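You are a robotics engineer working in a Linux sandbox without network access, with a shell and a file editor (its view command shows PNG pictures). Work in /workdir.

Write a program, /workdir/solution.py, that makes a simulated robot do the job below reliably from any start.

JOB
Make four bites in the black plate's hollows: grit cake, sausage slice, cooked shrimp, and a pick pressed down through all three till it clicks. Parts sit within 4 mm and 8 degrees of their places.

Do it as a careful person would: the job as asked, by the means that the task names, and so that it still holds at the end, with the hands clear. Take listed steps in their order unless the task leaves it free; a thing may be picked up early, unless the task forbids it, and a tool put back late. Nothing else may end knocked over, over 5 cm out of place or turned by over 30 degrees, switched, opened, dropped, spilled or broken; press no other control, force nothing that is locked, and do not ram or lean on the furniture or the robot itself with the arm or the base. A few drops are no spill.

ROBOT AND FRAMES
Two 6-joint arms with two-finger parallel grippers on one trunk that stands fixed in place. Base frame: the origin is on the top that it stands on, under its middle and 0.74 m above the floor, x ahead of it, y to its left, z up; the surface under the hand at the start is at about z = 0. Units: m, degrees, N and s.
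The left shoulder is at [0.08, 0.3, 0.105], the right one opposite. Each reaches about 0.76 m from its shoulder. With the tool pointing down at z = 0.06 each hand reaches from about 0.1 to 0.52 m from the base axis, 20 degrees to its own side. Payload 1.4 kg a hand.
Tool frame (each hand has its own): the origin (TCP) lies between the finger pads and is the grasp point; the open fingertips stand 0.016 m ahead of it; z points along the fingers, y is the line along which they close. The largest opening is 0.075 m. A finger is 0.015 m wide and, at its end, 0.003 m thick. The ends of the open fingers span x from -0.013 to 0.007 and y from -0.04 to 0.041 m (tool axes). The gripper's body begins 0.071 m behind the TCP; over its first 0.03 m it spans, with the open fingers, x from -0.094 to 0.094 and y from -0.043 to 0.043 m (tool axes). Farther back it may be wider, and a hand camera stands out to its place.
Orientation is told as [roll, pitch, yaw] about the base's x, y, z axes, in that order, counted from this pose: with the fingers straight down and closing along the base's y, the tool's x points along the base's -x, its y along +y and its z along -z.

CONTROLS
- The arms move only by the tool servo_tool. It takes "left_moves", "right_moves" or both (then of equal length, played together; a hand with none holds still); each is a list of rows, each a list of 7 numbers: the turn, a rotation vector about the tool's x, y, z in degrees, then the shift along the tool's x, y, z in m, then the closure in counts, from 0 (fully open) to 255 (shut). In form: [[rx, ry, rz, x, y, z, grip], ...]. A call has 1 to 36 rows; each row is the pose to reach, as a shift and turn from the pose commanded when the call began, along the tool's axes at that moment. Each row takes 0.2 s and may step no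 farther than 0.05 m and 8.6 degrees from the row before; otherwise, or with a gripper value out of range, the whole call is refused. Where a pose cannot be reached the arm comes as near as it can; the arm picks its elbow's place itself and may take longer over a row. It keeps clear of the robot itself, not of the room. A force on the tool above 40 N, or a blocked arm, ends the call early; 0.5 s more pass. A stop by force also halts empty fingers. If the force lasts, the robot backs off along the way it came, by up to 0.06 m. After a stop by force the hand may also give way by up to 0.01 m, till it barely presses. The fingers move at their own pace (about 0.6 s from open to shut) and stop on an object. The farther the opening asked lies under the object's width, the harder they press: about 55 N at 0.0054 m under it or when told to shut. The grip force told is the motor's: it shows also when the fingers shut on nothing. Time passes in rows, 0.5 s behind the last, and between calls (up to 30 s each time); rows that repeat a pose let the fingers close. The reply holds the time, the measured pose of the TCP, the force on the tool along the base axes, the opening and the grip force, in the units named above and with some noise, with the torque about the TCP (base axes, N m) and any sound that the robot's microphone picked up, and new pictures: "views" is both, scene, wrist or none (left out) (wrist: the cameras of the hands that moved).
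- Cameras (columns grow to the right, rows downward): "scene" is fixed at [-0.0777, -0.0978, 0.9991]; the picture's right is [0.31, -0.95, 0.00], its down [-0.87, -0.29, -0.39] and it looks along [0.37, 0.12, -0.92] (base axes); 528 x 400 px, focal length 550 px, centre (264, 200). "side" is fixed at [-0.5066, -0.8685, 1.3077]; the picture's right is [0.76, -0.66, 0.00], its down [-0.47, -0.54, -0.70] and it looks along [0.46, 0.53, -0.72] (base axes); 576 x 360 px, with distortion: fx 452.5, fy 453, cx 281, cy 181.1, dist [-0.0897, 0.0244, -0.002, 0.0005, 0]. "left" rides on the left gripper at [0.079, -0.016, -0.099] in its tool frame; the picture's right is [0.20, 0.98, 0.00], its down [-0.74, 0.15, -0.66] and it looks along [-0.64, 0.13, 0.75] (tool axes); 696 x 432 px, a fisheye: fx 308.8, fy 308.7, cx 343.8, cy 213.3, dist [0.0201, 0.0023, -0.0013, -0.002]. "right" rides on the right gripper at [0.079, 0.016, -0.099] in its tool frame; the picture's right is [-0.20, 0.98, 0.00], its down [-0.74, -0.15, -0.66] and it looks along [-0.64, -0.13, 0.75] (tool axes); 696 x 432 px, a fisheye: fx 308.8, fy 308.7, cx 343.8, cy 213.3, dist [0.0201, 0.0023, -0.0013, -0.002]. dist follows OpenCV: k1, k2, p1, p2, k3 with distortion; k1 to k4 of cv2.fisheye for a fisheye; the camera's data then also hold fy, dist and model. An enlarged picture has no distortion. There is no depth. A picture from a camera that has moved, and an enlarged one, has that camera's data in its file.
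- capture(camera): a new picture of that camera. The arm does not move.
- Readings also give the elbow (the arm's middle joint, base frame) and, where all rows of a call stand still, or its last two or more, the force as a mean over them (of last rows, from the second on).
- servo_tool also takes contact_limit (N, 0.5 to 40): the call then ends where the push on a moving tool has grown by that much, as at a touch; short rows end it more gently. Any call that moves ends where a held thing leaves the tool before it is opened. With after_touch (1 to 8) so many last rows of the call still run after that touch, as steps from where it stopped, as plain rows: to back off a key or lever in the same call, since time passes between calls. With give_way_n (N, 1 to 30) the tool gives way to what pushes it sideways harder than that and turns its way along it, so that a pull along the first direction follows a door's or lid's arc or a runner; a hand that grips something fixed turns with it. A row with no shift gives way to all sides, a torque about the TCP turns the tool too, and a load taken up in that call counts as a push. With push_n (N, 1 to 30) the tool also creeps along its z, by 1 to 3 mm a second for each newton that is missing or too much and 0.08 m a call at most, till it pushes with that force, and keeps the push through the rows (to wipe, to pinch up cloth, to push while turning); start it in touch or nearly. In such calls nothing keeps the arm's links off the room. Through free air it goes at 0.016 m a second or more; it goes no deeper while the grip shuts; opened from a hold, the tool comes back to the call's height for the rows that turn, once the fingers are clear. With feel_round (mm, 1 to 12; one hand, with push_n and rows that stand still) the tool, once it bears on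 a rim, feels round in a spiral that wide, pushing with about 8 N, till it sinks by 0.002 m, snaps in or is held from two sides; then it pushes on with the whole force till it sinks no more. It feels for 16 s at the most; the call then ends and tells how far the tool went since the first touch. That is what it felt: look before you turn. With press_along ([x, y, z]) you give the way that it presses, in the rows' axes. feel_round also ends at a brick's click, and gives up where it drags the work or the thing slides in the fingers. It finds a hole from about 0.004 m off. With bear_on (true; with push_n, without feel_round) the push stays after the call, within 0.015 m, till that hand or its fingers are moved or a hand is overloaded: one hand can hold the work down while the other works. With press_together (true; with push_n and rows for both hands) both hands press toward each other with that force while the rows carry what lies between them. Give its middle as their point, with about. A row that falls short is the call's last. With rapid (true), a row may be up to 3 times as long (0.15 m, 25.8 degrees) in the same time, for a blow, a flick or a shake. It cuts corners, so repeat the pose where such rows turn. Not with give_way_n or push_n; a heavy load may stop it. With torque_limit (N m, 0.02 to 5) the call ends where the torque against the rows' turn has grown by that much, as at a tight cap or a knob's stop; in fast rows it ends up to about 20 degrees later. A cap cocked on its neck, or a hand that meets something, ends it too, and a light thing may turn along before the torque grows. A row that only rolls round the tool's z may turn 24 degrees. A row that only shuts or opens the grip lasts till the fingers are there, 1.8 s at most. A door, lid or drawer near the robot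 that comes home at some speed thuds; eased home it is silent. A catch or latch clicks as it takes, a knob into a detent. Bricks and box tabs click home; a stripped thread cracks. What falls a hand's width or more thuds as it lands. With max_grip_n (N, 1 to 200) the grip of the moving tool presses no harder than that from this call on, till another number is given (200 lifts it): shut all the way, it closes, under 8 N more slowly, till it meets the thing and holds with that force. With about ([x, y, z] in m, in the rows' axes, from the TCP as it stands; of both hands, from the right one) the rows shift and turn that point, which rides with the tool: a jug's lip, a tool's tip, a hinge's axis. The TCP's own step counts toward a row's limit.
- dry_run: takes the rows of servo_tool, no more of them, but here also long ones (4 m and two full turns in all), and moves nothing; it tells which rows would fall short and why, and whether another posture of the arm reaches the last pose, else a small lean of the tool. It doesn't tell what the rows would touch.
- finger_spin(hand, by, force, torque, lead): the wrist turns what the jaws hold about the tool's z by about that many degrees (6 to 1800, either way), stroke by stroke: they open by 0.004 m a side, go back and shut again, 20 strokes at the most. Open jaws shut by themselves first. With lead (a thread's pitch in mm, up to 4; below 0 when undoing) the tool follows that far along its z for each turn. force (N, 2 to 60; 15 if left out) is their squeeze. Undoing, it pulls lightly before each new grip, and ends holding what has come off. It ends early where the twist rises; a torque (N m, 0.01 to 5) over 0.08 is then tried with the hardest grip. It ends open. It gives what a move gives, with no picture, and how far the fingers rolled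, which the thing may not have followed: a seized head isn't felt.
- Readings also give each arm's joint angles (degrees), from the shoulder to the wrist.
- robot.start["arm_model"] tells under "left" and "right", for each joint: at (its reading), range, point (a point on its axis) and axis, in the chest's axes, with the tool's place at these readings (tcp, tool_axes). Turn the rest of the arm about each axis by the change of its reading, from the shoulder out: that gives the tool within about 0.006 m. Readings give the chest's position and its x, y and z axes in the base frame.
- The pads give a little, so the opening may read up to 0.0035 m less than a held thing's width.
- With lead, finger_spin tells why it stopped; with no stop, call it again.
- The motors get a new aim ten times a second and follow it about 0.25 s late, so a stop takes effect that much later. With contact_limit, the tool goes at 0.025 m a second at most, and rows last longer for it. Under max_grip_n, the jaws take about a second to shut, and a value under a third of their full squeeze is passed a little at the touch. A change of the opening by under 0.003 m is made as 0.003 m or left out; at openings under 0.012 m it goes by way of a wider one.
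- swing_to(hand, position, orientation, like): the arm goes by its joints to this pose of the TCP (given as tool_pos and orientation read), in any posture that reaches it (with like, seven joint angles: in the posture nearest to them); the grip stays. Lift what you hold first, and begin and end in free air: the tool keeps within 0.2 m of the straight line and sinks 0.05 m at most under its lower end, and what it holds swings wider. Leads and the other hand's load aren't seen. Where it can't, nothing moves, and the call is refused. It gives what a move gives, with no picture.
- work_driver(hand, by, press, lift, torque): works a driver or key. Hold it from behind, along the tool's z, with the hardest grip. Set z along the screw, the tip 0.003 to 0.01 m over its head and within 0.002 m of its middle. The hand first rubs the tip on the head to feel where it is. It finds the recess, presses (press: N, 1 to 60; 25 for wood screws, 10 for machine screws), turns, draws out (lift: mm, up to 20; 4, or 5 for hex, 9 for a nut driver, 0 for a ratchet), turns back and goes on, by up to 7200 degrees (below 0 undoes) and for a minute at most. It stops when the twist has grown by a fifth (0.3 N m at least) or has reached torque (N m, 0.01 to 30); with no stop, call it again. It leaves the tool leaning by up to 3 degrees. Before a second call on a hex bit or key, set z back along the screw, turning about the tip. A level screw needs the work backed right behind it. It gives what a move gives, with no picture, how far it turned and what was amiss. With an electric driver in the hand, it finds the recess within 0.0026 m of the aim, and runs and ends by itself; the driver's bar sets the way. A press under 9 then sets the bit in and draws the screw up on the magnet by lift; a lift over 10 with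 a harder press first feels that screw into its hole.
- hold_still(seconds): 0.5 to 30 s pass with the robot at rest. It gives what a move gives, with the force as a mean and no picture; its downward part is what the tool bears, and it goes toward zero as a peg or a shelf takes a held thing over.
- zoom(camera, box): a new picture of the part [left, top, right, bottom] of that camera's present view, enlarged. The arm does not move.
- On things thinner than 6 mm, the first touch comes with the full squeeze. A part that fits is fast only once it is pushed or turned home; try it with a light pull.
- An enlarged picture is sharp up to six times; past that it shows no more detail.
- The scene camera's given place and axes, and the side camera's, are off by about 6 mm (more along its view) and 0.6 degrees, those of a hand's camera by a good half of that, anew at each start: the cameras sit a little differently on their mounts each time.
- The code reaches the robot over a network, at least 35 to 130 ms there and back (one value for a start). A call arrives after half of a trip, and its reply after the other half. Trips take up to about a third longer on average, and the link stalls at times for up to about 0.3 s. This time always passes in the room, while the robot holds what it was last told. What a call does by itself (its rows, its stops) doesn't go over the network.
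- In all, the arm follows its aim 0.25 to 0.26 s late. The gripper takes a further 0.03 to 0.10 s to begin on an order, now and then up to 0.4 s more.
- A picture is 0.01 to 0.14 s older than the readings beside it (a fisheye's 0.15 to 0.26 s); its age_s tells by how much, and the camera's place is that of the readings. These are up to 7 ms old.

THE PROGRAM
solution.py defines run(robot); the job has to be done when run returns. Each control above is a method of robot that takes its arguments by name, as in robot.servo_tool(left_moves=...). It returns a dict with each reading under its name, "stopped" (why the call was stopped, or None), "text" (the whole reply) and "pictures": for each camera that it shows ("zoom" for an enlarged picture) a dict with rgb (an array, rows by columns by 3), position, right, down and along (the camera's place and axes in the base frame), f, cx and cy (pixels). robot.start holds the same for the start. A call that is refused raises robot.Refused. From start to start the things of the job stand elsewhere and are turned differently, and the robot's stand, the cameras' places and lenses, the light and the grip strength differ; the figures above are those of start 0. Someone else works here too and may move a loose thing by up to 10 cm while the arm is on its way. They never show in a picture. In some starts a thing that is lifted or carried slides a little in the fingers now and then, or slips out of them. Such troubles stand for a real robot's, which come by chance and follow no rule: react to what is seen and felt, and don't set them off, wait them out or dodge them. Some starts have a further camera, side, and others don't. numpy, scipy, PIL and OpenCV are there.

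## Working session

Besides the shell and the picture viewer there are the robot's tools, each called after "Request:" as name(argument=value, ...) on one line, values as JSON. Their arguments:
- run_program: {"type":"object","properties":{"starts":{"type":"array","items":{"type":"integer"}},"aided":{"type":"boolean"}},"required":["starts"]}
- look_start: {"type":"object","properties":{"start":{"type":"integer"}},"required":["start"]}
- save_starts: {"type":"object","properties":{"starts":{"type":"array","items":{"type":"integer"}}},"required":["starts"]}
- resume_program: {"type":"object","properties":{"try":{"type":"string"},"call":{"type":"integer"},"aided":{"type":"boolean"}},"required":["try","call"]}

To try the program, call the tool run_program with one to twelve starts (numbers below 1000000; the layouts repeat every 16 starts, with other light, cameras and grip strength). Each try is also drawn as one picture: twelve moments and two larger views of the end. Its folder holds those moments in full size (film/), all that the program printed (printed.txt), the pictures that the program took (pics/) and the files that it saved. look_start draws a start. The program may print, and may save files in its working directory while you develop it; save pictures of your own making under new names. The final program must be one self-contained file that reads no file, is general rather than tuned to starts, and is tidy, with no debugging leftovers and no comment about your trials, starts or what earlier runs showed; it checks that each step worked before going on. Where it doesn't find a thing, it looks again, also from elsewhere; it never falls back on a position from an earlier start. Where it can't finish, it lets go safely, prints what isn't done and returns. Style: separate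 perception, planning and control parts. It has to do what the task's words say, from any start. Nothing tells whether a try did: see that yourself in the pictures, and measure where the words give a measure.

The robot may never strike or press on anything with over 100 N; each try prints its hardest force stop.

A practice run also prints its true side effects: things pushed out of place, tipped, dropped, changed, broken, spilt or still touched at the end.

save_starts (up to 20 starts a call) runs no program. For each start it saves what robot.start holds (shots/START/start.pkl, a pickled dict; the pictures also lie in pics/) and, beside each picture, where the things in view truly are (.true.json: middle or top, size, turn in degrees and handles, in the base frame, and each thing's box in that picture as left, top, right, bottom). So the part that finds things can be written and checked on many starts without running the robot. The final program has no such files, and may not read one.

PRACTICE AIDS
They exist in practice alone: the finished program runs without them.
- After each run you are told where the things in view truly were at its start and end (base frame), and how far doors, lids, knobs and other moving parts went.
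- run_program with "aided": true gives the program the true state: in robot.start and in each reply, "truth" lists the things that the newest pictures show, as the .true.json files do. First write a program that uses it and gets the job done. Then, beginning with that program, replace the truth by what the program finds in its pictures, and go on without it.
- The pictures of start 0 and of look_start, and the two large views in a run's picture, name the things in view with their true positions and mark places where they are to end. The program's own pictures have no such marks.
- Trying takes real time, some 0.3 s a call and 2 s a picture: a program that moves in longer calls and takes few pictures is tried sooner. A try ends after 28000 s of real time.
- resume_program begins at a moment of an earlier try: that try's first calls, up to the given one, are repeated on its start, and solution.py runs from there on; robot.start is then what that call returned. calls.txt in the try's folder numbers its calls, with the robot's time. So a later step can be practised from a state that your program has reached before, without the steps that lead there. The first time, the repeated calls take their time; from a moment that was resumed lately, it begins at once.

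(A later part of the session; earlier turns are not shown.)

Request:
run_program(starts=[91,80,64,15,31,27,59,43,75,48,47,107], aided=true)

```text
start 91: the program ran to its end; ended at 864 s after 600 calls; force stops 0; side effects: none; picture: runs/079_start91/film.png
truly, at the start (base frame, m): long stoneware plate middle [0.297, -0.121, 0.006], turned -91.0 degrees; grit cake middle [0.072, 0.121, 0.01], turned 5.0 degrees; sausage slice middle [0.257, 0.2, 0.005], turned 128.0 degrees; cooked shrimp middle [0.474, 0.054, 0.011], turned -89.0 degrees; grit cake middle [0.465, 0.225, 0.01], turned -17.0 degrees; sausage slice middle [0.363, 0.315, 0.005], turned -137.0 degrees; cooked shrimp middle [0.462, -0.023, 0.011], turned 1.0 degrees; grit cake middle [0.188, -0.139, 0.01], turned -38.0 degrees; sausage slice middle [0.132, -0.38, 0.005], turned 30.0 degrees; cooked shrimp middle [0.449, -0.099, 0.011], turned 116.0 degrees; grit cake middle [0.169, 0.206, 0.01], turned 176.0 degrees; sausage slice middle [0.43, -0.505, 0.005], turned 161.0 degrees; cooked shrimp middle [0.435, -0.176, 0.011], turned -169.0 degrees; bamboo pick middle [0.243, -0.406, 0.044], turned -88.0 degrees; bamboo pick middle [0.289, -0.404, 0.044], turned -88.0 degrees; bamboo pick middle [0.335, -0.403, 0.044], turned -88.0 degrees
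truly, at the end (base frame, m): long stoneware plate middle [0.297, -0.121, 0.006], turned -91.0 degrees; grit cake middle [0.299, -0.084, 0.017], turned -7.0 degrees; sausage slice middle [0.298, -0.083, 0.032], turned 95.0 degrees; cooked shrimp middle [0.301, -0.006, 0.044], turned 28.0 degrees; grit cake middle [0.295, -0.16, 0.017], turned -70.0 degrees; sausage slice middle [0.302, -0.005, 0.032], turned -140.0 degrees; cooked shrimp middle [0.295, -0.161, 0.044], turned 27.0 degrees; grit cake middle [0.294, -0.238, 0.017], turned -70.0 degrees; sausage slice middle [0.294, -0.237, 0.032], turned 138.0 degrees; cooked shrimp middle [0.295, -0.239, 0.044], turned 27.0 degrees; grit cake middle [0.301, -0.004, 0.017], turned 138.0 degrees; sausage slice middle [0.296, -0.161, 0.032], turned -147.0 degrees; cooked shrimp middle [0.298, -0.083, 0.044], turned 27.0 degrees; bamboo pick middle [0.294, -0.238, 0.05], turned -31.0 degrees; bamboo pick middle [0.295, -0.16, 0.05], turned -15.0 degrees; bamboo pick middle [0.299, -0.084, 0.05], turned -14.0 degrees
  !! 293 420.6 servo_tool [] stopped in row 3 (right hand): the held thing left the tool;
  !! 471 671.6 servo_tool [] stopped in row 3 (right hand): the held thing left the tool;
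Bite 1: done.
Bite 2: done.
Bite 3: done.
Bite 4: done.
calls 600 clock 860.5 real 1057 cpu 52

start 80: the program ran to its end; ended at 961 s after 674 calls; force stops 0; side effects: none; picture: runs/079_start80/film.png
truly, at the start (base frame, m): long stoneware plate middle [0.274, 0.011, 0.006], turned -92.0 degrees; grit cake middle [0.212, 0.391, 0.01], turned 170.0 degrees; sausage slice middle [0.097, 0.176, 0.005], turned -150.0 degrees; cooked shrimp middle [0.407, 0.193, 0.011], turned -83.0 degrees; grit cake middle [0.114, 0.072, 0.01], turned 99.0 degrees; sausage slice middle [0.378, 0.432, 0.005], turned -38.0 degrees; cooked shrimp middle [0.404, 0.115, 0.011], turned 7.0 degrees; grit cake middle [0.249, 0.272, 0.01], turned -54.0 degrees; sausage slice middle [0.161, -0.103, 0.005], turned -109.0 degrees; cooked shrimp middle [0.399, 0.039, 0.011], turned 122.0 degrees; grit cake middle [-0.003, 0.154, 0.01], turned -169.0 degrees; sausage slice middle [0.157, -0.295, 0.005], turned -13.0 degrees; cooked shrimp middle [0.393, -0.04, 0.011], turned -163.0 degrees; bamboo pick middle [0.245, -0.213, 0.044], turned -123.0 degrees; bamboo pick middle [0.283, -0.238, 0.044], turned -123.0 degrees; bamboo pick middle [0.322, -0.263, 0.044], turned -123.0 degrees
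truly, at the end (base frame, m): long stoneware plate middle [0.274, 0.011, 0.006], turned -92.0 degrees; grit cake middle [0.279, 0.128, 0.017], turned 115.0 degrees; sausage slice middle [0.279, 0.129, 0.032], turned 127.0 degrees; cooked shrimp middle [0.279, 0.129, 0.044], turned 27.0 degrees; grit cake middle [0.276, 0.05, 0.017], turned 91.0 degrees; sausage slice middle [0.276, 0.051, 0.032], turned -95.0 degrees; cooked shrimp middle [0.277, 0.051, 0.044], turned 27.0 degrees; grit cake middle [0.273, -0.028, 0.017], turned -122.0 degrees; sausage slice middle [0.272, -0.029, 0.032], turned -123.0 degrees; cooked shrimp middle [0.27, -0.106, 0.044], turned 26.0 degrees; grit cake middle [0.27, -0.105, 0.017], turned -78.0 degrees; sausage slice middle [0.271, -0.106, 0.032], turned 14.0 degrees; cooked shrimp middle [0.273, -0.029, 0.044], turned 27.0 degrees; bamboo pick middle [0.273, -0.028, 0.05], turned -90.0 degrees; bamboo pick middle [0.276, 0.05, 0.05], turned -121.0 degrees; bamboo pick middle [0.27, -0.105, 0.05], turned -93.0 degrees
  !! 316 412.1 servo_tool [] stopped in row 3 (left hand): the held thing left the tool; 
  !! 491 673.7 servo_tool [] stopped in row 3 (right hand): the held thing left the tool;
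  !! 527 737.4 servo_tool [] stopped in row 3 (left hand): the held thing left the tool; 
Bite 1: done.
Bite 2: done.
Bite 3: done.
Bite 4: done.
calls 674 clock 957.1 real 1201 cpu 61

start 64: the program ran to its end; ended at 896 s after 604 calls; force stops 0; side effects: none; picture: runs/079_start64/film.png
truly, at the start (base frame, m): long stoneware plate middle [0.274, 0.011, 0.006], turned -92.0 degrees; grit cake middle [0.212, 0.391, 0.01], turned 170.0 degrees; sausage slice middle [0.097, 0.176, 0.005], turned -150.0 degrees; cooked shrimp middle [0.407, 0.193, 0.011], turned -83.0 degrees; grit cake middle [0.114, 0.072, 0.01], turned 99.0 degrees; sausage slice middle [0.378, 0.432, 0.005], turned -38.0 degrees; cooked shrimp middle [0.404, 0.115, 0.011], turned 7.0 degrees; grit cake middle [0.249, 0.272, 0.01], turned -54.0 degrees; sausage slice middle [0.161, -0.103, 0.005], turned -109.0 degrees; cooked shrimp middle [0.399, 0.039, 0.011], turned 122.0 degrees; grit cake middle [-0.003, 0.154, 0.01], turned -169.0 degrees; sausage slice middle [0.157, -0.295, 0.005], turned -13.0 degrees; cooked shrimp middle [0.393, -0.04, 0.011], turned -163.0 degrees; bamboo pick middle [0.245, -0.213, 0.044], turned -123.0 degrees; bamboo pick middle [0.283, -0.238, 0.044], turned -123.0 degrees; bamboo pick middle [0.322, -0.263, 0.044], turned -123.0 degrees
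truly, at the end (base frame, m): long stoneware plate middle [0.274, 0.011, 0.006], turned -92.0 degrees; grit cake middle [0.276, 0.05, 0.017], turned 45.0 degrees; sausage slice middle [0.279, 0.128, 0.032], turned -129.0 degrees; cooked shrimp middle [0.278, 0.128, 0.044], turned 26.0 degrees; grit cake middle [0.271, -0.106, 0.017], turned 135.0 degrees; sausage slice middle [0.276, 0.05, 0.032], turned -82.0 degrees; cooked shrimp middle [0.273, -0.029, 0.044], turned 27.0 degrees; grit cake middle [0.273, -0.028, 0.017], turned -119.0 degrees; sausage slice middle [0.273, -0.029, 0.032], turned -123.0 degrees; cooked shrimp middle [0.271, -0.105, 0.044], turned 26.0 degrees; grit cake middle [0.279, 0.128, 0.017], turned -121.0 degrees; sausage slice middle [0.271, -0.105, 0.032], turned 8.0 degrees; cooked shrimp middle [0.276, 0.05, 0.044], turned 28.0 degrees; bamboo pick middle [0.273, -0.028, 0.05], turned -92.0 degrees; bamboo pick middle [0.276, 0.05, 0.05], turned -75.0 degrees; bamboo pick middle [0.271, -0.106, 0.05], turned -88.0 degrees
Setback: a grit cake is no longer where it was.
  !! 277 409.3 servo_tool [] stopped in row 3 (left hand): the held thing left the tool; 
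  !! 446 656.5 servo_tool [] stopped in row 3 (right hand): the held thing left the tool;
  !! 476 707.4 servo_tool [] stopped in row 3 (left hand): the held thing left the tool; 
Bite 1: done.
Bite 2: done.
Bite 3: done.
Bite 4: done.
calls 604 clock 893.0 real 1072 cpu 76

start 15: the program ran to its end; ended at 966 s after 768 calls; force stops 0; side effects: none; picture: runs/079_start15/film.png
truly, at the start (base frame, m): long stoneware plate middle [0.205, 0.079, 0.006], turned -84.0 degrees; grit cake middle [0.065, 0.465, 0.01], turned -43.0 degrees; sausage slice middle [-0.029, 0.32, 0.005], turned -78.0 degrees; cooked shrimp middle [0.367, 0.249, 0.011], turned -85.0 degrees; grit cake middle [0.238, 0.444, 0.01], turned -86.0 degrees; sausage slice middle [0.563, 0.392, 0.005], turned -164.0 degrees; cooked shrimp middle [0.361, 0.171, 0.011], turned 5.0 degrees; grit cake middle [0.298, 0.357, 0.01], turned 32.0 degrees; sausage slice middle [0.073, 0.116, 0.005], turned -66.0 degrees; cooked shrimp middle [0.354, 0.095, 0.011], turned 120.0 degrees; grit cake middle [0.354, 0.528, 0.01], turned -81.0 degrees; sausage slice middle [0.209, -0.22, 0.005], turned 180.0 degrees; cooked shrimp middle [0.346, 0.017, 0.011], turned -165.0 degrees; bamboo pick middle [0.314, -0.183, 0.044], turned -81.0 degrees; bamboo pick middle [0.36, -0.175, 0.044], turned -81.0 degrees; bamboo pick middle [0.405, -0.168, 0.044], turned -81.0 degrees
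truly, at the end (base frame, m): long stoneware plate middle [0.205, 0.079, 0.006], turned -84.0 degrees; grit cake middle [0.209, 0.041, 0.017], turned 153.0 degrees; sausage slice middle [0.192, 0.195, 0.032], turned -56.0 degrees; cooked shrimp middle [0.21, 0.04, 0.044], turned 35.0 degrees; grit cake middle [0.218, -0.037, 0.017], turned 175.0 degrees; sausage slice middle [0.201, 0.117, 0.032], turned -78.0 degrees; cooked shrimp middle [0.193, 0.194, 0.044], turned 36.0 degrees; grit cake middle [0.201, 0.117, 0.017], turned -1.0 degrees; sausage slice middle [0.219, -0.037, 0.032], turned -86.0 degrees; cooked shrimp middle [0.201, 0.117, 0.044], turned 34.0 degrees; grit cake middle [0.192, 0.195, 0.017], turned -85.0 degrees; sausage slice middle [0.209, 0.041, 0.032], turned -114.0 degrees; cooked shrimp middle [0.219, -0.037, 0.044], turned 35.0 degrees; bamboo pick middle [0.192, 0.195, 0.05], turned -33.0 degrees; bamboo pick middle [0.218, -0.037, 0.05], turned -45.0 degrees; bamboo pick middle [0.201, 0.117, 0.05], turned -30.0 degrees
  !! 335 348.6 servo_tool ["left hand out of reach, approached as far as the arm can: row 4 (row 4: the arm would meet the robot's body; short by 0.01 m and 0.0 degrees)"] None
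Setback: the left arm stopped: out of reach.
  !! 415 445.4 servo_tool [] stopped in row 3 (left hand): the held thing left the tool; 
  !! 479 537.4 servo_tool [] stopped in row 3 (left hand): the held thing left the tool; 
  !! 514 586.6 servo_tool [] stopped in row 3 (right hand): the held thing left the tool;
  !! 581 691.0 servo_tool [] stopped in row 3 (left hand): the held thing left the tool; 
  !! 607 724.9 servo_tool [] stopped in row 3 (left hand): the held thing left the tool; 
Bite 1: done.
Bite 2: done.
Bite 3: done.
Bite 4: done.
calls 768 clock 963.1 real 1271 cpu 88

start 31: the program ran to its end; ended at 1102 s after 768 calls; force stops 0; side effects: none; picture: runs/079_start31/film.png
truly, at the start (base frame, m): long stoneware plate middle [0.205, 0.079, 0.006], turned -84.0 degrees; grit cake middle [0.065, 0.465, 0.01], turned -43.0 degrees; sausage slice middle [-0.029, 0.32, 0.005], turned -78.0 degrees; cooked shrimp middle [0.367, 0.249, 0.011], turned -85.0 degrees; grit cake middle [0.238, 0.444, 0.01], turned -86.0 degrees; sausage slice middle [0.563, 0.392, 0.005], turned -164.0 degrees; cooked shrimp middle [0.361, 0.171, 0.011], turned 5.0 degrees; grit cake middle [0.298, 0.357, 0.01], turned 32.0 degrees; sausage slice middle [0.073, 0.116, 0.005], turned -66.0 degrees; cooked shrimp middle [0.354, 0.095, 0.011], turned 120.0 degrees; grit cake middle [0.354, 0.528, 0.01], turned -81.0 degrees; sausage slice middle [0.209, -0.22, 0.005], turned 180.0 degrees; cooked shrimp middle [0.346, 0.017, 0.011], turned -165.0 degrees; bamboo pick middle [0.314, -0.183, 0.044], turned -81.0 degrees; bamboo pick middle [0.36, -0.175, 0.044], turned -81.0 degrees; bamboo pick middle [0.405, -0.168, 0.044], turned -81.0 degrees
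truly, at the end (base frame, m): long stoneware plate middle [0.205, 0.079, 0.006], turned -84.0 degrees; grit cake middle [0.219, -0.037, 0.017], turned 142.0 degrees; sausage slice middle [0.201, 0.12, 0.032], turned -81.0 degrees; cooked shrimp middle [0.196, 0.194, 0.044], turned 36.0 degrees; grit cake middle [0.21, 0.04, 0.017], turned -110.0 degrees; sausage slice middle [0.193, 0.195, 0.032], turned -46.0 degrees; cooked shrimp middle [0.21, 0.039, 0.044], turned 35.0 degrees; grit cake middle [0.201, 0.119, 0.017], turned 29.0 degrees; sausage slice middle [0.219, -0.036, 0.032], turned -90.0 degrees; cooked shrimp middle [0.202, 0.121, 0.044], turned 34.0 degrees; grit cake middle [0.193, 0.196, 0.017], turned -107.0 degrees; sausage slice middle [0.21, 0.04, 0.032], turned -114.0 degrees; cooked shrimp middle [0.22, -0.036, 0.044], turned 36.0 degrees; bamboo pick middle [0.193, 0.196, 0.05], turned -30.0 degrees; bamboo pick middle [0.21, 0.04, 0.05], turned -33.0 degrees; bamboo pick middle [0.219, -0.037, 0.05], turned -45.0 degrees
Setback: a grit cake is no longer where it was.
  !! 369 489.2 servo_tool [] stopped in row 3 (left hand): the held thing left the tool; 
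  !! 488 673.2 servo_tool ["left hand out of reach, approached as far as the arm can: row 4 (row 4: the arm would meet the robot's body; short by 0.009 m and 0.0 degrees)"] None
Setback: the left arm stopped: out of reach.
  !! 562 775.1 servo_tool [] stopped in row 3 (left hand): the held thing left the tool; 
  !! 600 839.8 servo_tool [] stopped in row 3 (right hand): the held thing left the tool;
Bite 1: done.
Bite 2: done.
Bite 3: done.
Bite 4: done.
calls 768 clock 1098.9 real 1417 cpu 89

start 27: the program ran to its end; ended at 1235 s after 907 calls; force stops 0; side effects: none; picture: runs/079_start27/film.png
truly, at the start (base frame, m): long stoneware plate middle [0.297, -0.121, 0.006], turned -91.0 degrees; grit cake middle [0.072, 0.121, 0.01], turned 5.0 degrees; sausage slice middle [0.257, 0.2, 0.005], turned 128.0 degrees; cooked shrimp middle [0.474, 0.054, 0.011], turned -89.0 degrees; grit cake middle [0.465, 0.225, 0.01], turned -17.0 degrees; sausage slice middle [0.363, 0.315, 0.005], turned -137.0 degrees; cooked shrimp middle [0.462, -0.023, 0.011], turned 1.0 degrees; grit cake middle [0.188, -0.139, 0.01], turned -38.0 degrees; sausage slice middle [0.132, -0.38, 0.005], turned 30.0 degrees; cooked shrimp middle [0.449, -0.099, 0.011], turned 116.0 degrees; grit cake middle [0.169, 0.206, 0.01], turned 176.0 degrees; sausage slice middle [0.43, -0.505, 0.005], turned 161.0 degrees; cooked shrimp middle [0.435, -0.176, 0.011], turned -169.0 degrees; bamboo pick middle [0.243, -0.406, 0.044], turned -88.0 degrees; bamboo pick middle [0.289, -0.404, 0.044], turned -88.0 degrees; bamboo pick middle [0.335, -0.403, 0.044], turned -88.0 degrees
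truly, at the end (base frame, m): long stoneware plate middle [0.297, -0.121, 0.006], turned -91.0 degrees; grit cake middle [0.299, -0.082, 0.017], turned -4.0 degrees; sausage slice middle [0.298, -0.082, 0.032], turned 94.0 degrees; cooked shrimp middle [0.298, -0.082, 0.044], turned 26.0 degrees; grit cake middle [0.297, -0.159, 0.017], turned -81.0 degrees; sausage slice middle [0.3, -0.004, 0.032], turned -159.0 degrees; cooked shrimp middle [0.297, -0.16, 0.044], turned 28.0 degrees; grit cake middle [0.294, -0.238, 0.017], turned -75.0 degrees; sausage slice middle [0.297, -0.16, 0.032], turned 144.0 degrees; cooked shrimp middle [0.296, -0.238, 0.044], turned 27.0 degrees; grit cake middle [0.301, -0.004, 0.017], turned 139.0 degrees; sausage slice middle [0.295, -0.238, 0.032], turned -161.0 degrees; cooked shrimp middle [0.301, -0.005, 0.044], turned 28.0 degrees; bamboo pick middle [0.297, -0.159, 0.05], turned -32.0 degrees; bamboo pick middle [0.294, -0.238, 0.05], turned -53.0 degrees; bamboo pick middle [0.299, -0.082, 0.05], turned -12.0 degrees
  !! 194 285.8 servo_tool [] stopped in row 3 (left hand): the held thing left the tool; 
  !! 223 328.9 servo_tool [] stopped in row 3 (right hand): the held thing left the tool;
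  !! 348 520.2 servo_tool ["right hand out of reach, approached as far as the arm can: row 3 (row 3: the arm would meet the robot's body; short by 0.003 m and 0.0 degrees)"] None
Setback: the right arm stopped: out of reach.
  !! 381 554.3 servo_tool ["right hand out of reach, approached as far as the arm can: row 19 (row 19: the arm would meet the robot's body; short by 0.003 m and 0.0 degrees)"] None
Setback: the right arm stopped: out of reach.
  !! 477 637.2 servo_tool ["right hand out of reach, approached as far as the arm can: row 11 (row 11: the arm would meet the robot's body; short by 0.005 m and 1.0 degrees)"] None
Setback: the right arm stopped: out of reach.
  !! 524 683.7 servo_tool ["right hand out of reach, approached as far as the arm can: row 7 (row 7: the arm would meet the robot's body; short by 0.004 m and 2.0 degrees)"] None
Setback: the right arm stopped: out of reach.
  !! 635 842.3 servo_tool [] stopped in row 3 (left hand): the held thing left the tool; 
  !! 664 881.1 servo_tool [] stopped in row 3 (left hand): the held thing left the tool; 
  !! 749 997.8 servo_tool [] stopped in row 3 (left hand): the held thing left the tool; 
  !! 784 1053.2 servo_tool [] stopped in row 3 (right hand): the held thing left the tool;
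Bite 1: done.
Bite 2: done.
Bite 3: done.
Bite 4: done.
calls 906 clock 1230.9 real 1544 cpu 86

start 59: the program ran to its end; ended at 1078 s after 749 calls; force stops 0; side effects: none; picture: runs/079_start59/film.png
truly, at the start (base frame, m): long stoneware plate middle [0.297, -0.121, 0.006], turned -91.0 degrees; grit cake middle [0.072, 0.121, 0.01], turned 5.0 degrees; sausage slice middle [0.257, 0.2, 0.005], turned 128.0 degrees; cooked shrimp middle [0.474, 0.054, 0.011], turned -89.0 degrees; grit cake middle [0.465, 0.225, 0.01], turned -17.0 degrees; sausage slice middle [0.363, 0.315, 0.005], turned -137.0 degrees; cooked shrimp middle [0.462, -0.023, 0.011], turned 1.0 degrees; grit cake middle [0.188, -0.139, 0.01], turned -38.0 degrees; sausage slice middle [0.132, -0.38, 0.005], turned 30.0 degrees; cooked shrimp middle [0.449, -0.099, 0.011], turned 116.0 degrees; grit cake middle [0.169, 0.206, 0.01], turned 176.0 degrees; sausage slice middle [0.43, -0.505, 0.005], turned 161.0 degrees; cooked shrimp middle [0.435, -0.176, 0.011], turned -169.0 degrees; bamboo pick middle [0.243, -0.406, 0.044], turned -88.0 degrees; bamboo pick middle [0.289, -0.404, 0.044], turned -88.0 degrees; bamboo pick middle [0.335, -0.403, 0.044], turned -88.0 degrees
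truly, at the end (base frame, m): long stoneware plate middle [0.297, -0.121, 0.006], turned -91.0 degrees; grit cake middle [0.298, -0.085, 0.017], turned -10.0 degrees; sausage slice middle [0.299, -0.084, 0.032], turned 96.0 degrees; cooked shrimp middle [0.3, -0.005, 0.044], turned 28.0 degrees; grit cake middle [0.297, -0.161, 0.017], turned -68.0 degrees; sausage slice middle [0.3, -0.005, 0.032], turned -139.0 degrees; cooked shrimp middle [0.296, -0.161, 0.044], turned 25.0 degrees; grit cake middle [0.294, -0.239, 0.017], turned -74.0 degrees; sausage slice middle [0.294, -0.238, 0.032], turned 133.0 degrees; cooked shrimp middle [0.296, -0.239, 0.044], turned 27.0 degrees; grit cake middle [0.3, -0.005, 0.017], turned 140.0 degrees; sausage slice middle [0.297, -0.16, 0.032], turned -151.0 degrees; cooked shrimp middle [0.3, -0.085, 0.044], turned 28.0 degrees; bamboo pick middle [0.298, -0.085, 0.05], turned -7.0 degrees; bamboo pick middle [0.3, -0.005, 0.05], turned -15.0 degrees; bamboo pick middle [0.294, -0.239, 0.05], turned -49.0 degrees
  !! 229 332.8 servo_tool [] stopped in row 3 (left hand): the held thing left the tool; 
  !! 362 551.9 servo_tool ["right hand out of reach, approached as far as the arm can: row 20 (row 20: the arm would meet the robot's body; short by 0.004 m and 1.0 degrees)"] None
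Setback: the right arm stopped: out of reach.
  !! 476 672.9 servo_tool [] stopped in row 3 (right hand): the held thing left the tool;
  !! 518 737.0 servo_tool [] stopped in row 5 (left hand): the held thing left the tool; 
Setback: the left arm stopped: stopped in row 5 (left hand): the held thing left the tool; the commanded pose is now the measured one.
  !! 528 750.0 servo_tool [] stopped in row 5 (left hand): the held thing left the tool; 
Setback: the left arm stopped: stopped in row 5 (left hand): the held thing left the tool; the commanded pose is now the measured one.
  !! 543 772.1 servo_tool [] stopped in row 7 (left hand): the held thing left the tool; 
Setback: the left arm stopped: stopped in row 7 (left hand): the held thing left the tool; the commanded pose is now the measured one.
  !! 585 828.4 servo_tool [] stopped in row 3 (right hand): the held thing left the tool;
  !! 616 871.5 servo_tool [] stopped in row 3 (right hand): the held thing left the tool;
Bite 1: done.
Bite 2: done.
Bite 3: done.
Bite 4: done.
calls 749 clock 1074.7 real 1334 cpu 69

start 43: the program ran to its end; ended at 937 s after 622 calls; force stops 0; side effects: none; picture: runs/079_start43/film.png
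truly, at the start (base frame, m): long stoneware plate middle [0.297, -0.121, 0.006], turned -91.0 degrees; grit cake middle [0.072, 0.121, 0.01], turned 5.0 degrees; sausage slice middle [0.257, 0.2, 0.005], turned 128.0 degrees; cooked shrimp middle [0.474, 0.054, 0.011], turned -89.0 degrees; grit cake middle [0.465, 0.225, 0.01], turned -17.0 degrees; sausage slice middle [0.363, 0.315, 0.005], turned -137.0 degrees; cooked shrimp middle [0.462, -0.023, 0.011], turned 1.0 degrees; grit cake middle [0.188, -0.139, 0.01], turned -38.0 degrees; sausage slice middle [0.132, -0.38, 0.005], turned 30.0 degrees; cooked shrimp middle [0.449, -0.099, 0.011], turned 116.0 degrees; grit cake middle [0.169, 0.206, 0.01], turned 176.0 degrees; sausage slice middle [0.43, -0.505, 0.005], turned 161.0 degrees; cooked shrimp middle [0.435, -0.176, 0.011], turned -169.0 degrees; bamboo pick middle [0.243, -0.406, 0.044], turned -88.0 degrees; bamboo pick middle [0.289, -0.404, 0.044], turned -88.0 degrees; bamboo pick middle [0.335, -0.403, 0.044], turned -88.0 degrees
truly, at the end (base frame, m): long stoneware plate middle [0.297, -0.121, 0.006], turned -91.0 degrees; grit cake middle [0.301, -0.006, 0.017], turned -5.0 degrees; sausage slice middle [0.302, -0.007, 0.032], turned 40.0 degrees; cooked shrimp middle [0.301, -0.008, 0.044], turned 28.0 degrees; grit cake middle [0.296, -0.161, 0.017], turned -68.0 degrees; sausage slice middle [0.298, -0.081, 0.032], turned -154.0 degrees; cooked shrimp middle [0.297, -0.162, 0.044], turned 27.0 degrees; grit cake middle [0.295, -0.239, 0.017], turned -70.0 degrees; sausage slice middle [0.296, -0.239, 0.032], turned 135.0 degrees; cooked shrimp middle [0.296, -0.239, 0.044], turned 28.0 degrees; grit cake middle [0.299, -0.082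, 0.017], turned -7.0 degrees; sausage slice middle [0.296, -0.162, 0.032], turned -146.0 degrees; cooked shrimp middle [0.298, -0.082, 0.044], turned 28.0 degrees; bamboo pick middle [0.299, -0.082, 0.05], turned 18.0 degrees; bamboo pick middle [0.296, -0.161, 0.05], turned -16.0 degrees; bamboo pick middle [0.295, -0.239, 0.05], turned -45.0 degrees
  !! 310 469.7 servo_tool [] stopped in row 3 (right hand): the held thing left the tool;
  !! 409 622.8 servo_tool [] stopped in row 3 (right hand): the held thing left the tool;
  !! 465 698.6 servo_tool [] stopped in row 3 (right hand): the held thing left the tool;
Bite 1: done.
Bite 2: done.
Bite 3: done.
Bite 4: done.
calls 622 clock 933.1 real 1170 cpu 58

start 75: the program ran to its end; ended at 930 s after 648 calls; force stops 0; side effects: none; picture: runs/079_start75/film.png
truly, at the start (base frame, m): long stoneware plate middle [0.297, -0.121, 0.006], turned -91.0 degrees; grit cake middle [0.072, 0.121, 0.01], turned 5.0 degrees; sausage slice middle [0.257, 0.2, 0.005], turned 128.0 degrees; cooked shrimp middle [0.474, 0.054, 0.011], turned -89.0 degrees; grit cake middle [0.465, 0.225, 0.01], turned -17.0 degrees; sausage slice middle [0.363, 0.315, 0.005], turned -137.0 degrees; cooked shrimp middle [0.462, -0.023, 0.011], turned 1.0 degrees; grit cake middle [0.188, -0.139, 0.01], turned -38.0 degrees; sausage slice middle [0.132, -0.38, 0.005], turned 30.0 degrees; cooked shrimp middle [0.449, -0.099, 0.011], turned 116.0 degrees; grit cake middle [0.169, 0.206, 0.01], turned 176.0 degrees; sausage slice middle [0.43, -0.505, 0.005], turned 161.0 degrees; cooked shrimp middle [0.435, -0.176, 0.011], turned -169.0 degrees; bamboo pick middle [0.243, -0.406, 0.044], turned -88.0 degrees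; bamboo pick middle [0.289, -0.404, 0.044], turned -88.0 degrees; bamboo pick middle [0.335, -0.403, 0.044], turned -88.0 degrees
truly, at the end (base frame, m): long stoneware plate middle [0.297, -0.121, 0.006], turned -91.0 degrees; grit cake middle [0.299, -0.083, 0.017], turned -2.0 degrees; sausage slice middle [0.299, -0.082, 0.032], turned 96.0 degrees; cooked shrimp middle [0.299, -0.084, 0.044], turned 27.0 degrees; grit cake middle [0.297, -0.161, 0.017], turned -65.0 degrees; sausage slice middle [0.3, -0.005, 0.032], turned -138.0 degrees; cooked shrimp middle [0.296, -0.238, 0.044], turned 27.0 degrees; grit cake middle [0.296, -0.238, 0.017], turned -74.0 degrees; sausage slice middle [0.296, -0.238, 0.032], turned 82.0 degrees; cooked shrimp middle [0.297, -0.162, 0.044], turned 27.0 degrees; grit cake middle [0.3, -0.005, 0.017], turned 135.0 degrees; sausage slice middle [0.297, -0.162, 0.032], turned -152.0 degrees; cooked shrimp middle [0.299, -0.006, 0.044], turned 28.0 degrees; bamboo pick middle [0.3, -0.005, 0.05], turned -1.0 degrees; bamboo pick middle [0.299, -0.083, 0.05], turned -26.0 degrees; bamboo pick middle [0.296, -0.238, 0.05], turned -57.0 degrees
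  !! 194 266.5 servo_tool [] stopped in row 3 (left hand): the held thing left the tool; 
  !! 226 314.2 servo_tool [] stopped in row 3 (right hand): the held thing left the tool;
  !! 298 424.4 servo_tool [] stopped in row 3 (right hand): the held thing left the tool;
  !! 371 531.0 servo_tool [] stopped in row 3 (right hand): the held thing left the tool;
  !! 490 699.2 servo_tool [] stopped in row 3 (left hand): the held thing left the tool; 
Bite 1: done.
Bite 2: done.
Bite 3: done.
Bite 4: done.
calls 648 clock 927.0 real 1072 cpu 50

start 48: the program ran to its end; ended at 926 s after 599 calls; force stops 0; side effects: none; picture: runs/079_start48/film.png
truly, at the start (base frame, m): long stoneware plate middle [0.274, 0.011, 0.006], turned -92.0 degrees; grit cake middle [0.212, 0.391, 0.01], turned 170.0 degrees; sausage slice middle [0.097, 0.176, 0.005], turned -150.0 degrees; cooked shrimp middle [0.407, 0.193, 0.011], turned -83.0 degrees; grit cake middle [0.114, 0.072, 0.01], turned 99.0 degrees; sausage slice middle [0.378, 0.432, 0.005], turned -38.0 degrees; cooked shrimp middle [0.404, 0.115, 0.011], turned 7.0 degrees; grit cake middle [0.249, 0.272, 0.01], turned -54.0 degrees; sausage slice middle [0.161, -0.103, 0.005], turned -109.0 degrees; cooked shrimp middle [0.399, 0.039, 0.011], turned 122.0 degrees; grit cake middle [-0.003, 0.154, 0.01], turned -169.0 degrees; sausage slice middle [0.157, -0.295, 0.005], turned -13.0 degrees; cooked shrimp middle [0.393, -0.04, 0.011], turned -163.0 degrees; bamboo pick middle [0.245, -0.213, 0.044], turned -123.0 degrees; bamboo pick middle [0.283, -0.238, 0.044], turned -123.0 degrees; bamboo pick middle [0.322, -0.263, 0.044], turned -123.0 degrees
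truly, at the end (base frame, m): long stoneware plate middle [0.274, 0.011, 0.006], turned -92.0 degrees; grit cake middle [0.273, -0.028, 0.017], turned 121.0 degrees; sausage slice middle [0.279, 0.126, 0.032], turned -152.0 degrees; cooked shrimp middle [0.278, 0.127, 0.044], turned 27.0 degrees; grit cake middle [0.271, -0.106, 0.017], turned 130.0 degrees; sausage slice middle [0.276, 0.05, 0.032], turned -91.0 degrees; cooked shrimp middle [0.273, -0.029, 0.044], turned 27.0 degrees; grit cake middle [0.276, 0.05, 0.017], turned -102.0 degrees; sausage slice middle [0.273, -0.029, 0.032], turned -123.0 degrees; cooked shrimp middle [0.27, -0.107, 0.044], turned 26.0 degrees; grit cake middle [0.279, 0.127, 0.017], turned -43.0 degrees; sausage slice middle [0.271, -0.106, 0.032], turned 9.0 degrees; cooked shrimp middle [0.277, 0.05, 0.044], turned 28.0 degrees; bamboo pick middle [0.276, 0.05, 0.05], turned -88.0 degrees; bamboo pick middle [0.271, -0.106, 0.05], turned -92.0 degrees; bamboo pick middle [0.273, -0.028, 0.05], turned -83.0 degrees
  !! 227 352.2 servo_tool [] stopped in row 3 (left hand): the held thing left the tool; 
  !! 311 487.9 servo_tool [] stopped in row 3 (right hand): the held thing left the tool;
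  !! 339 527.7 servo_tool [] stopped in row 3 (right hand): the held thing left the tool;
  !! 373 576.8 servo_tool [] stopped in row 3 (left hand): the held thing left the tool; 
  !! 401 614.9 servo_tool [] stopped in row 3 (left hand): the held thing left the tool; 
  !! 433 667.8 servo_tool [] stopped in row 3 (right hand): the held thing left the tool;
  !! 463 711.3 servo_tool [] stopped in row 3 (right hand): the held thing left the tool;
Bite 1: done.
Bite 2: done.
Bite 3: done.
Bite 4: done.
calls 599 clock 922.3 real 1061 cpu 45

start 47: the program ran to its end; ended at 996 s after 659 calls; force stops 0; side effects: none; picture: runs/079_start47/film.png
truly, at the start (base frame, m): long stoneware plate middle [0.205, 0.079, 0.006], turned -84.0 degrees; grit cake middle [0.065, 0.465, 0.01], turned -43.0 degrees; sausage slice middle [-0.029, 0.32, 0.005], turned -78.0 degrees; cooked shrimp middle [0.367, 0.249, 0.011], turned -85.0 degrees; grit cake middle [0.238, 0.444, 0.01], turned -86.0 degrees; sausage slice middle [0.563, 0.392, 0.005], turned -164.0 degrees; cooked shrimp middle [0.361, 0.171, 0.011], turned 5.0 degrees; grit cake middle [0.298, 0.357, 0.01], turned 32.0 degrees; sausage slice middle [0.073, 0.116, 0.005], turned -66.0 degrees; cooked shrimp middle [0.354, 0.095, 0.011], turned 120.0 degrees; grit cake middle [0.354, 0.528, 0.01], turned -81.0 degrees; sausage slice middle [0.209, -0.22, 0.005], turned 180.0 degrees; cooked shrimp middle [0.346, 0.017, 0.011], turned -165.0 degrees; bamboo pick middle [0.314, -0.183, 0.044], turned -81.0 degrees; bamboo pick middle [0.36, -0.175, 0.044], turned -81.0 degrees; bamboo pick middle [0.405, -0.168, 0.044], turned -81.0 degrees
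truly, at the end (base frame, m): long stoneware plate middle [0.205, 0.079, 0.006], turned -84.0 degrees; grit cake middle [0.201, 0.119, 0.017], turned 177.0 degrees; sausage slice middle [0.201, 0.118, 0.032], turned -82.0 degrees; cooked shrimp middle [0.21, 0.041, 0.044], turned 35.0 degrees; grit cake middle [0.218, -0.036, 0.017], turned -151.0 degrees; sausage slice middle [0.193, 0.196, 0.032], turned -49.0 degrees; cooked shrimp middle [0.193, 0.195, 0.044], turned 35.0 degrees; grit cake middle [0.209, 0.042, 0.017], turned -59.0 degrees; sausage slice middle [0.209, 0.041, 0.032], turned -87.0 degrees; cooked shrimp middle [0.201, 0.119, 0.044], turned 34.0 degrees; grit cake middle [0.193, 0.196, 0.017], turned -87.0 degrees; sausage slice middle [0.219, -0.036, 0.032], turned -125.0 degrees; cooked shrimp middle [0.219, -0.036, 0.044], turned 35.0 degrees; bamboo pick middle [0.193, 0.196, 0.05], turned -35.0 degrees; bamboo pick middle [0.218, -0.036, 0.05], turned -45.0 degrees; bamboo pick middle [0.209, 0.042, 0.05], turned -40.0 degrees
  !! 256 396.6 servo_tool [] stopped in row 3 (left hand): the held thing left the tool; 
  !! 457 685.7 servo_tool [] stopped in row 3 (left hand): the held thing left the tool; 
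  !! 489 733.8 servo_tool [] stopped in row 3 (left hand): the held thing left the tool; 
  !! 495 740.7 servo_tool [] stopped in row 3 (left hand): the held thing left the tool; 
Bite 1: done.
Bite 2: done.
Bite 3: done.
Bite 4: done.
calls 659 clock 992.1 real 1187 cpu 67

start 107: the program ran to its end; ended at 834 s after 574 calls; force stops 0; side effects: none; picture: runs/079_start107/film.png
truly, at the start (base frame, m): long stoneware plate middle [0.297, -0.121, 0.006], turned -91.0 degrees; grit cake middle [0.072, 0.121, 0.01], turned 5.0 degrees; sausage slice middle [0.257, 0.2, 0.005], turned 128.0 degrees; cooked shrimp middle [0.474, 0.054, 0.011], turned -89.0 degrees; grit cake middle [0.465, 0.225, 0.01], turned -17.0 degrees; sausage slice middle [0.363, 0.315, 0.005], turned -137.0 degrees; cooked shrimp middle [0.462, -0.023, 0.011], turned 1.0 degrees; grit cake middle [0.188, -0.139, 0.01], turned -38.0 degrees; sausage slice middle [0.132, -0.38, 0.005], turned 30.0 degrees; cooked shrimp middle [0.449, -0.099, 0.011], turned 116.0 degrees; grit cake middle [0.169, 0.206, 0.01], turned 176.0 degrees; sausage slice middle [0.43, -0.505, 0.005], turned 161.0 degrees; cooked shrimp middle [0.435, -0.176, 0.011], turned -169.0 degrees; bamboo pick middle [0.243, -0.406, 0.044], turned -88.0 degrees; bamboo pick middle [0.289, -0.404, 0.044], turned -88.0 degrees; bamboo pick middle [0.335, -0.403, 0.044], turned -88.0 degrees
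truly, at the end (base frame, m): long stoneware plate middle [0.297, -0.121, 0.006], turned -91.0 degrees; grit cake middle [0.299, -0.083, 0.017], turned -6.0 degrees; sausage slice middle [0.299, -0.083, 0.032], turned 102.0 degrees; cooked shrimp middle [0.302, -0.005, 0.044], turned 29.0 degrees; grit cake middle [0.296, -0.162, 0.017], turned -65.0 degrees; sausage slice middle [0.302, -0.004, 0.032], turned -133.0 degrees; cooked shrimp middle [0.295, -0.162, 0.044], turned 26.0 degrees; grit cake middle [0.296, -0.239, 0.017], turned -68.0 degrees; sausage slice middle [0.295, -0.238, 0.032], turned 135.0 degrees; cooked shrimp middle [0.296, -0.238, 0.044], turned 27.0 degrees; grit cake middle [0.301, -0.004, 0.017], turned 139.0 degrees; sausage slice middle [0.296, -0.162, 0.032], turned -151.0 degrees; cooked shrimp middle [0.299, -0.083, 0.044], turned 28.0 degrees; bamboo pick middle [0.299, -0.083, 0.05], turned -8.0 degrees; bamboo pick middle [0.296, -0.239, 0.05], turned -49.0 degrees; bamboo pick middle [0.296, -0.162, 0.05], turned -27.0 degrees
  !! 323 464.1 servo_tool [] stopped in row 3 (left hand): the held thing left the tool; 
  !! 392 568.5 servo_tool [] stopped in row 3 (right hand): the held thing left the tool;
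  !! 445 637.1 servo_tool [] stopped in row 3 (right hand): the held thing left the tool;
Bite 1: done.
Bite 2: done.
Bite 3: done.
Bite 4: done.
calls 574 clock 830.4 real 1041 cpu 49
```

```bash
cd /workdir && for s in 27 15 31; do echo == $s; grep -E "MOVE|SETBACK|NOWAY|BARRED" runs/079_start$s/trace.txt | awk '/BARRED/{b++; if(b>2) next} !/BARRED/{b=0} {print}' | grep -B3 -A1 -E "SETBACK|NOWAY" | cut -c1-130 | head -60; done; echo == 59; awk '$1>=508 && $1<=570' runs/079_start59/trace.txt | grep -v "aim-read" | cut -c1-170
```

```text
== 27
304 452 MOVE sausage slice left [0.261 0.181 -0.000] -> 1 cost 0.1 lean -15
335 500 MOVE sausage slice right [0.136 -0.398 -0.000] -> 2 cost 2.1 lean -7
343 516   BARRED right 0 of 3 [-37 -33 137 71 4 39] 0.057
343 516 NOWAY the right arm would meet the robot's body
343 516 MOVE sausage slice right [0.137 -0.397 -0.001] -> 2 cost 3.8 lean 0
348 520 SETBACK the right arm stopped: out of reach
350 521   BARRED right 0 of 4 [-34 -28 130 78 1 39] 0.057
366 528 MOVE sausage slice right [0.136 -0.398 -0.000] -> 2 cost 4.4 lean 28
371 543   BARRED right 0 of 3 [3 -6 134 76 -17 40] 0.057
371 543 NOWAY the right arm would meet the robot's body
371 543 MOVE sausage slice right [0.136 -0.397 -0.001] -> 2 cost 5.0 lean 20
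375 546   BARRED right 0 of 3 [-6 -11 133 75 -12 41] 0.057
375 546 NOWAY the right arm would meet the robot's body
375 546 MOVE sausage slice right [0.136 -0.397 -0.001] -> 2 cost 6.6 lean 35
379 549   BARRED right 0 of 3 [10 1 134 76 -21 36] 0.057
379 549 NOWAY the right arm would meet the robot's body
379 549 MOVE sausage slice right [0.136 -0.397 -0.001] -> 2 cost 8.4 lean -7
381 554 SETBACK the right arm stopped: out of reach
398 562 MOVE sausage slice right [0.136 -0.398 -0.000] -> 2 cost 10.1 lean 0
403 575   BARRED right 0 of 3 [-31 -26 135 72 0 38] 0.057
403 575 NOWAY the right arm would meet the robot's body
403 575 MOVE sausage slice right [0.136 -0.397 -0.001] -> 2 cost 11.1 lean 35
407 580   BARRED right 0 of 3 [10 1 134 76 -21 36] 0.057
407 580 NOWAY the right arm would meet the robot's body
407 580 MOVE sausage slice right [0.136 -0.397 -0.001] -> 2 cost 10.8 lean 20
411 583   BARRED right 0 of 3 [-7 -11 133 75 -12 41] 0.057
411 583 NOWAY the right arm would meet the robot's body
411 583 MOVE sausage slice right [0.136 -0.397 -0.001] -> 2 cost 13.5 lean -7
412 583   BARRED right 35 of 36 [-37 -34 128 83 5 44] 0.057
413 583   BARRED right 35 of 36 [-37 -34 128 83 5 44] 0.057
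424 583 NOWAY the right arm has no free way
424 583 MOVE sausage slice right [0.136 -0.397 -0.001] -> 2 cost 13.9 lean 28
428 588   BARRED right 0 of 3 [3 -6 134 76 -17 40] 0.057
428 588 NOWAY the right arm would meet the robot's body
428 588 MOVE sausage slice right [0.136 -0.397 -0.001] -> 2 cost 16.1 lean 0
432 592   BARRED right 2 of 3 [-32 -26 136 73 0 39] 0.057
432 592 NOWAY the right arm would meet the robot's body
432 592 MOVE sausage slice right [0.137 -0.398 -0.001] -> 2 cost 17.6 lean 35
436 597   BARRED right 0 of 3 [10 1 134 76 -21 36] 0.057
436 597 NOWAY the right arm would meet the robot's body
436 597 MOVE sausage slice right [0.136 -0.397 -0.001] -> 2 cost 17.0 lean 20
440 600   BARRED right 0 of 3 [-6 -11 133 75 -12 41] 0.057
440 600 NOWAY the right arm would meet the robot's body
440 600 MOVE sausage slice right [0.136 -0.397 -0.001] -> 2 cost 19.2 lean -7
444 604   BARRED right 0 of 3 [-37 -33 137 71 4 39] 0.057
444 604 NOWAY the right arm would meet the robot's body
444 604 MOVE sausage slice right [0.137 -0.397 -0.001] -> 2 cost 20.6 lean 28
448 610   BARRED right 0 of 3 [3 -6 134 76 -17 40] 0.057
448 610 NOWAY the right arm would meet the robot's body
448 610 MOVE sausage slice right [0.136 -0.397 -0.001] -> 2 cost 22.4 lean 0
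452 614   BARRED right 0 of 3 [-31 -25 135 72 0 37] 0.057
452 614 NOWAY the right arm would meet the robot's body
452 614 MOVE sausage slice right [0.138 -0.397 -0.001] -> 2 cost 23.9 lean -7
453 614   BARRED right 35 of 36 [-37 -34 128 83 5 43] 0.057
454 614   BARRED right 35 of 36 [-37 -34 128 83 5 43] 0.057
459 617 NOWAY the right arm would meet the robot's body
459 617 MOVE sausage slice right [0.138 -0.397 -0.001] -> 2 cost 24.3 lean 35
463 623   BARRED right 0 of 3 [10 1 134 76 -21 36] 0.057
463 623 NOWAY the right arm would meet the robot's body
463 623 MOVE sausage slice right [0.136 -0.397 -0.001] -> 2 cost 23.6 lean 20
== 15
300 299 MOVE grit cake left [0.366 0.539 0.000] -> 0 cost 0.5 lean 10
325 334 MOVE sausage slice left [-0.020 0.327 -0.000] -> 0 cost 2.0 lean 20
330 343   BARRED left 1 of 3 [-166 -11 132 78 -12 27] 0.056
330 343 NOWAY the left arm would meet the robot's body
330 343 MOVE sausage slice left [-0.019 0.326 -0.001] -> 0 cost 3.6 lean 28
335 349 SETBACK the left arm stopped: out of reach
337 349   BARRED left 0 of 4 [-156 -7 126 86 -14 24] 0.056
== 31
172 189 MOVE grit cake left [0.231 0.451 -0.000] -> 3 cost 0.0 lean -7
176 202 SETBACK a grit cake is no longer where it was
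200 207 MOVE grit cake left [0.057 0.470 -0.000] -> 3 cost 0.2 lean -7
--
284 346 MOVE grit cake left [0.345 0.537 -0.000] -> 0 cost 0.6 lean 10
315 396 MOVE sausage slice left [-0.035 0.323 -0.000] -> 0 cost 1.4 lean 20
320 405   BARRED left 2 of 3 [-165 -12 132 78 -11 25] 0.056
320 405 NOWAY the left arm would meet the robot's body
320 405 MOVE sausage slice left [0.555 0.402 -0.000] -> 0 cost 2.2 lean 20
--
418 564 MOVE sausage slice left [0.070 0.121 0.000] -> 3 cost 0.2 lean -7
445 601 MOVE sausage slice right [0.209 -0.212 -0.000] -> 2 cost 0.0 lean -7
478 650 MOVE sausage slice left [-0.035 0.324 -0.001] -> 1 cost 3.2 lean 28
488 673 SETBACK the left arm stopped: out of reach
490 674   BARRED left 0 of 4 [-156 -6 126 86 -14 25] 0.056
== 59
508 722   shut 0.0394 3.5 N asked 0.0392 
511 725   held shri d(tool) [-0.2 1.2 -1.1 0.4 0.9 0.6] sup 0.64 tilt 1.2 grip 3.0 vs true [-1.0 -0.5 0.1] tilt 0 yaw -1
514 729   held shri d(tool) [0.2 -0.1 -0.3 -0.4 0.1 -0.6] sup 0.58 tilt 0.0 grip 3.6 vs true [-0.7 -0.3 0.4] tilt 1 yaw -0
514 729   plate d [-1.1 -0.4 -0.4 -0.0 0.0 0.2] sup 0.75
514 729   measure saus [0.313 -0.156 0.027] d [-0.8 0.2 -0.0 -0.0] sup 0.75 cand 0.00 vs true [-0.4 -0.8 -0.0] tilt 0
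517 736   settle [-0.7 -0.1 0.8 -0.0 -0.2 0.1] calls 3
518 737 SETBACK the left arm stopped: stopped in row 5 (left hand): the held thing left the tool; the commanded pose is now the measured one
518 737   get clear holding shrimp opening 0.0394 tool [0.308 -0.154 0.061]
519 738   take aim [1.3 0.7 0.4 -0.1 0.1 0.2]
522 740   held shri d(tool) [0.0 -0.1 -0.3 -0.3 -0.4 -0.2] sup 0.61 tilt 1.0 grip 3.1 vs true [-0.9 -0.1 0.9] tilt 2 yaw 0
525 744   held shri d(tool) [0.1 0.3 -0.1 0.4 0.0 1.1] sup 0.68 tilt 0.7 grip 3.7 vs true [-0.8 0.2 0.5] tilt 1 yaw -1
526 747   settle [-0.1 -0.4 -0.1 -0.0 -0.2 0.0] calls 1
528 750 SETBACK the left arm stopped: stopped in row 5 (left hand): the held thing left the tool; the commanded pose is now the measured one
528 750   get clear holding shrimp opening 0.0394 tool [0.474 -0.013 0.022]
529 751   take aim [0.6 1.2 0.3 -0.1 -0.0 0.1]
532 753   held shri d(tool) [0.1 -0.1 -0.5 -0.2 0.3 -0.2] sup 0.61 tilt 1.3 grip 3.2 vs true [-1.7 0.3 0.7] tilt 0 yaw -0
535 755   held shri d(tool) [0.1 -0.1 -0.2 -0.1 0.1 -0.1] sup 0.62 tilt 0.8 grip 3.2 vs true [-1.9 -0.5 1.6] tilt 1 yaw -1
540 766   settle [0.7 -0.6 0.3 -0.1 -0.2 0.0] calls 5
543 772 SETBACK the left arm stopped: stopped in row 7 (left hand): the held thing left the tool; the commanded pose is now the measured one
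543 772   get clear holding shrimp opening 0.0394 tool [0.476 -0.014 0.022]
544 773   take aim [0.9 1.0 -0.1 -0.1 0.1 0.1]
547 775   held shri d(tool) [0.2 0.1 -0.1 0.3 0.8 0.7] sup 0.67 tilt 1.4 grip 3.5 vs true [-2.5 0.6 0.7] tilt 0 yaw -2
550 777   held shri d(tool) [0.1 -0.0 -0.2 -0.1 0.2 0.2] sup 0.67 tilt 1.2 grip 3.3 vs true [-1.9 -0.4 0.9] tilt 0 yaw -1
553 784   settle [0.3 0.1 0.5 0.2 -0.1 0.0] calls 3
554 786   settle [-0.2 -0.2 -1.2 0.2 0.1 -0.1] calls 1
559 790   measure shri [0.478 -0.017 0.004] d [-0.8 0.3 1.0 1.6] sup 0.80 cand 0.00 vs true [-1.8 -1.6 0.2] tilt 0 yaw -0
563 798   measure pick [0.262 -0.403 0.005] d [0.2 -2.1 0.0 -0.0] sup 0.91 cand 0.99 vs true [0.5 1.4 0.0] tilt 3
564 798   measure pick [0.354 -0.399 0.005] d [-0.6 0.4 0.0 0.0] sup 0.91 cand 0.98 vs true [0.0 1.7 0.0] tilt 3
565 798   measure pick [0.401 -0.397 0.005] d [0.7 -0.6 0.0 0.0] sup 0.91 cand 0.94 vs true [-2.5 47.9 0.0] tilt 3
566 798   measure shri [0.480 -0.017 0.004] d [2.0 -0.5 0.0 2.8] sup 0.90 cand 0.83 vs true [-1.8 0.3 0.0] tilt 0 yaw 0
567 798   measure shri [0.454 -0.171 0.004] d [1.1 -0.2 0.2 -1.0] sup 0.88 cand 0.70 vs true [0.2 1.1 0.2] tilt 0 yaw -0
568 798   measure pick [0.317 -0.001 0.011] d [2.8 -1.6 0.0 0.0] sup 0.70 cand 0.00 vs true [0.6 1.4 0.0] tilt 0
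569 798   measure saus [0.314 -0.079 0.027] d [0.0 -0.8 0.0 -0.0] sup 0.88 cand 0.00 vs true [-0.1 -1.1 0.0] tilt 0
570 798   measure saus [0.313 -0.156 0.027] d [0.3 -0.4 -0.0 0.0] sup 0.89 cand 0.00 vs true [0.1 -0.0 -0.0] tilt 0
```

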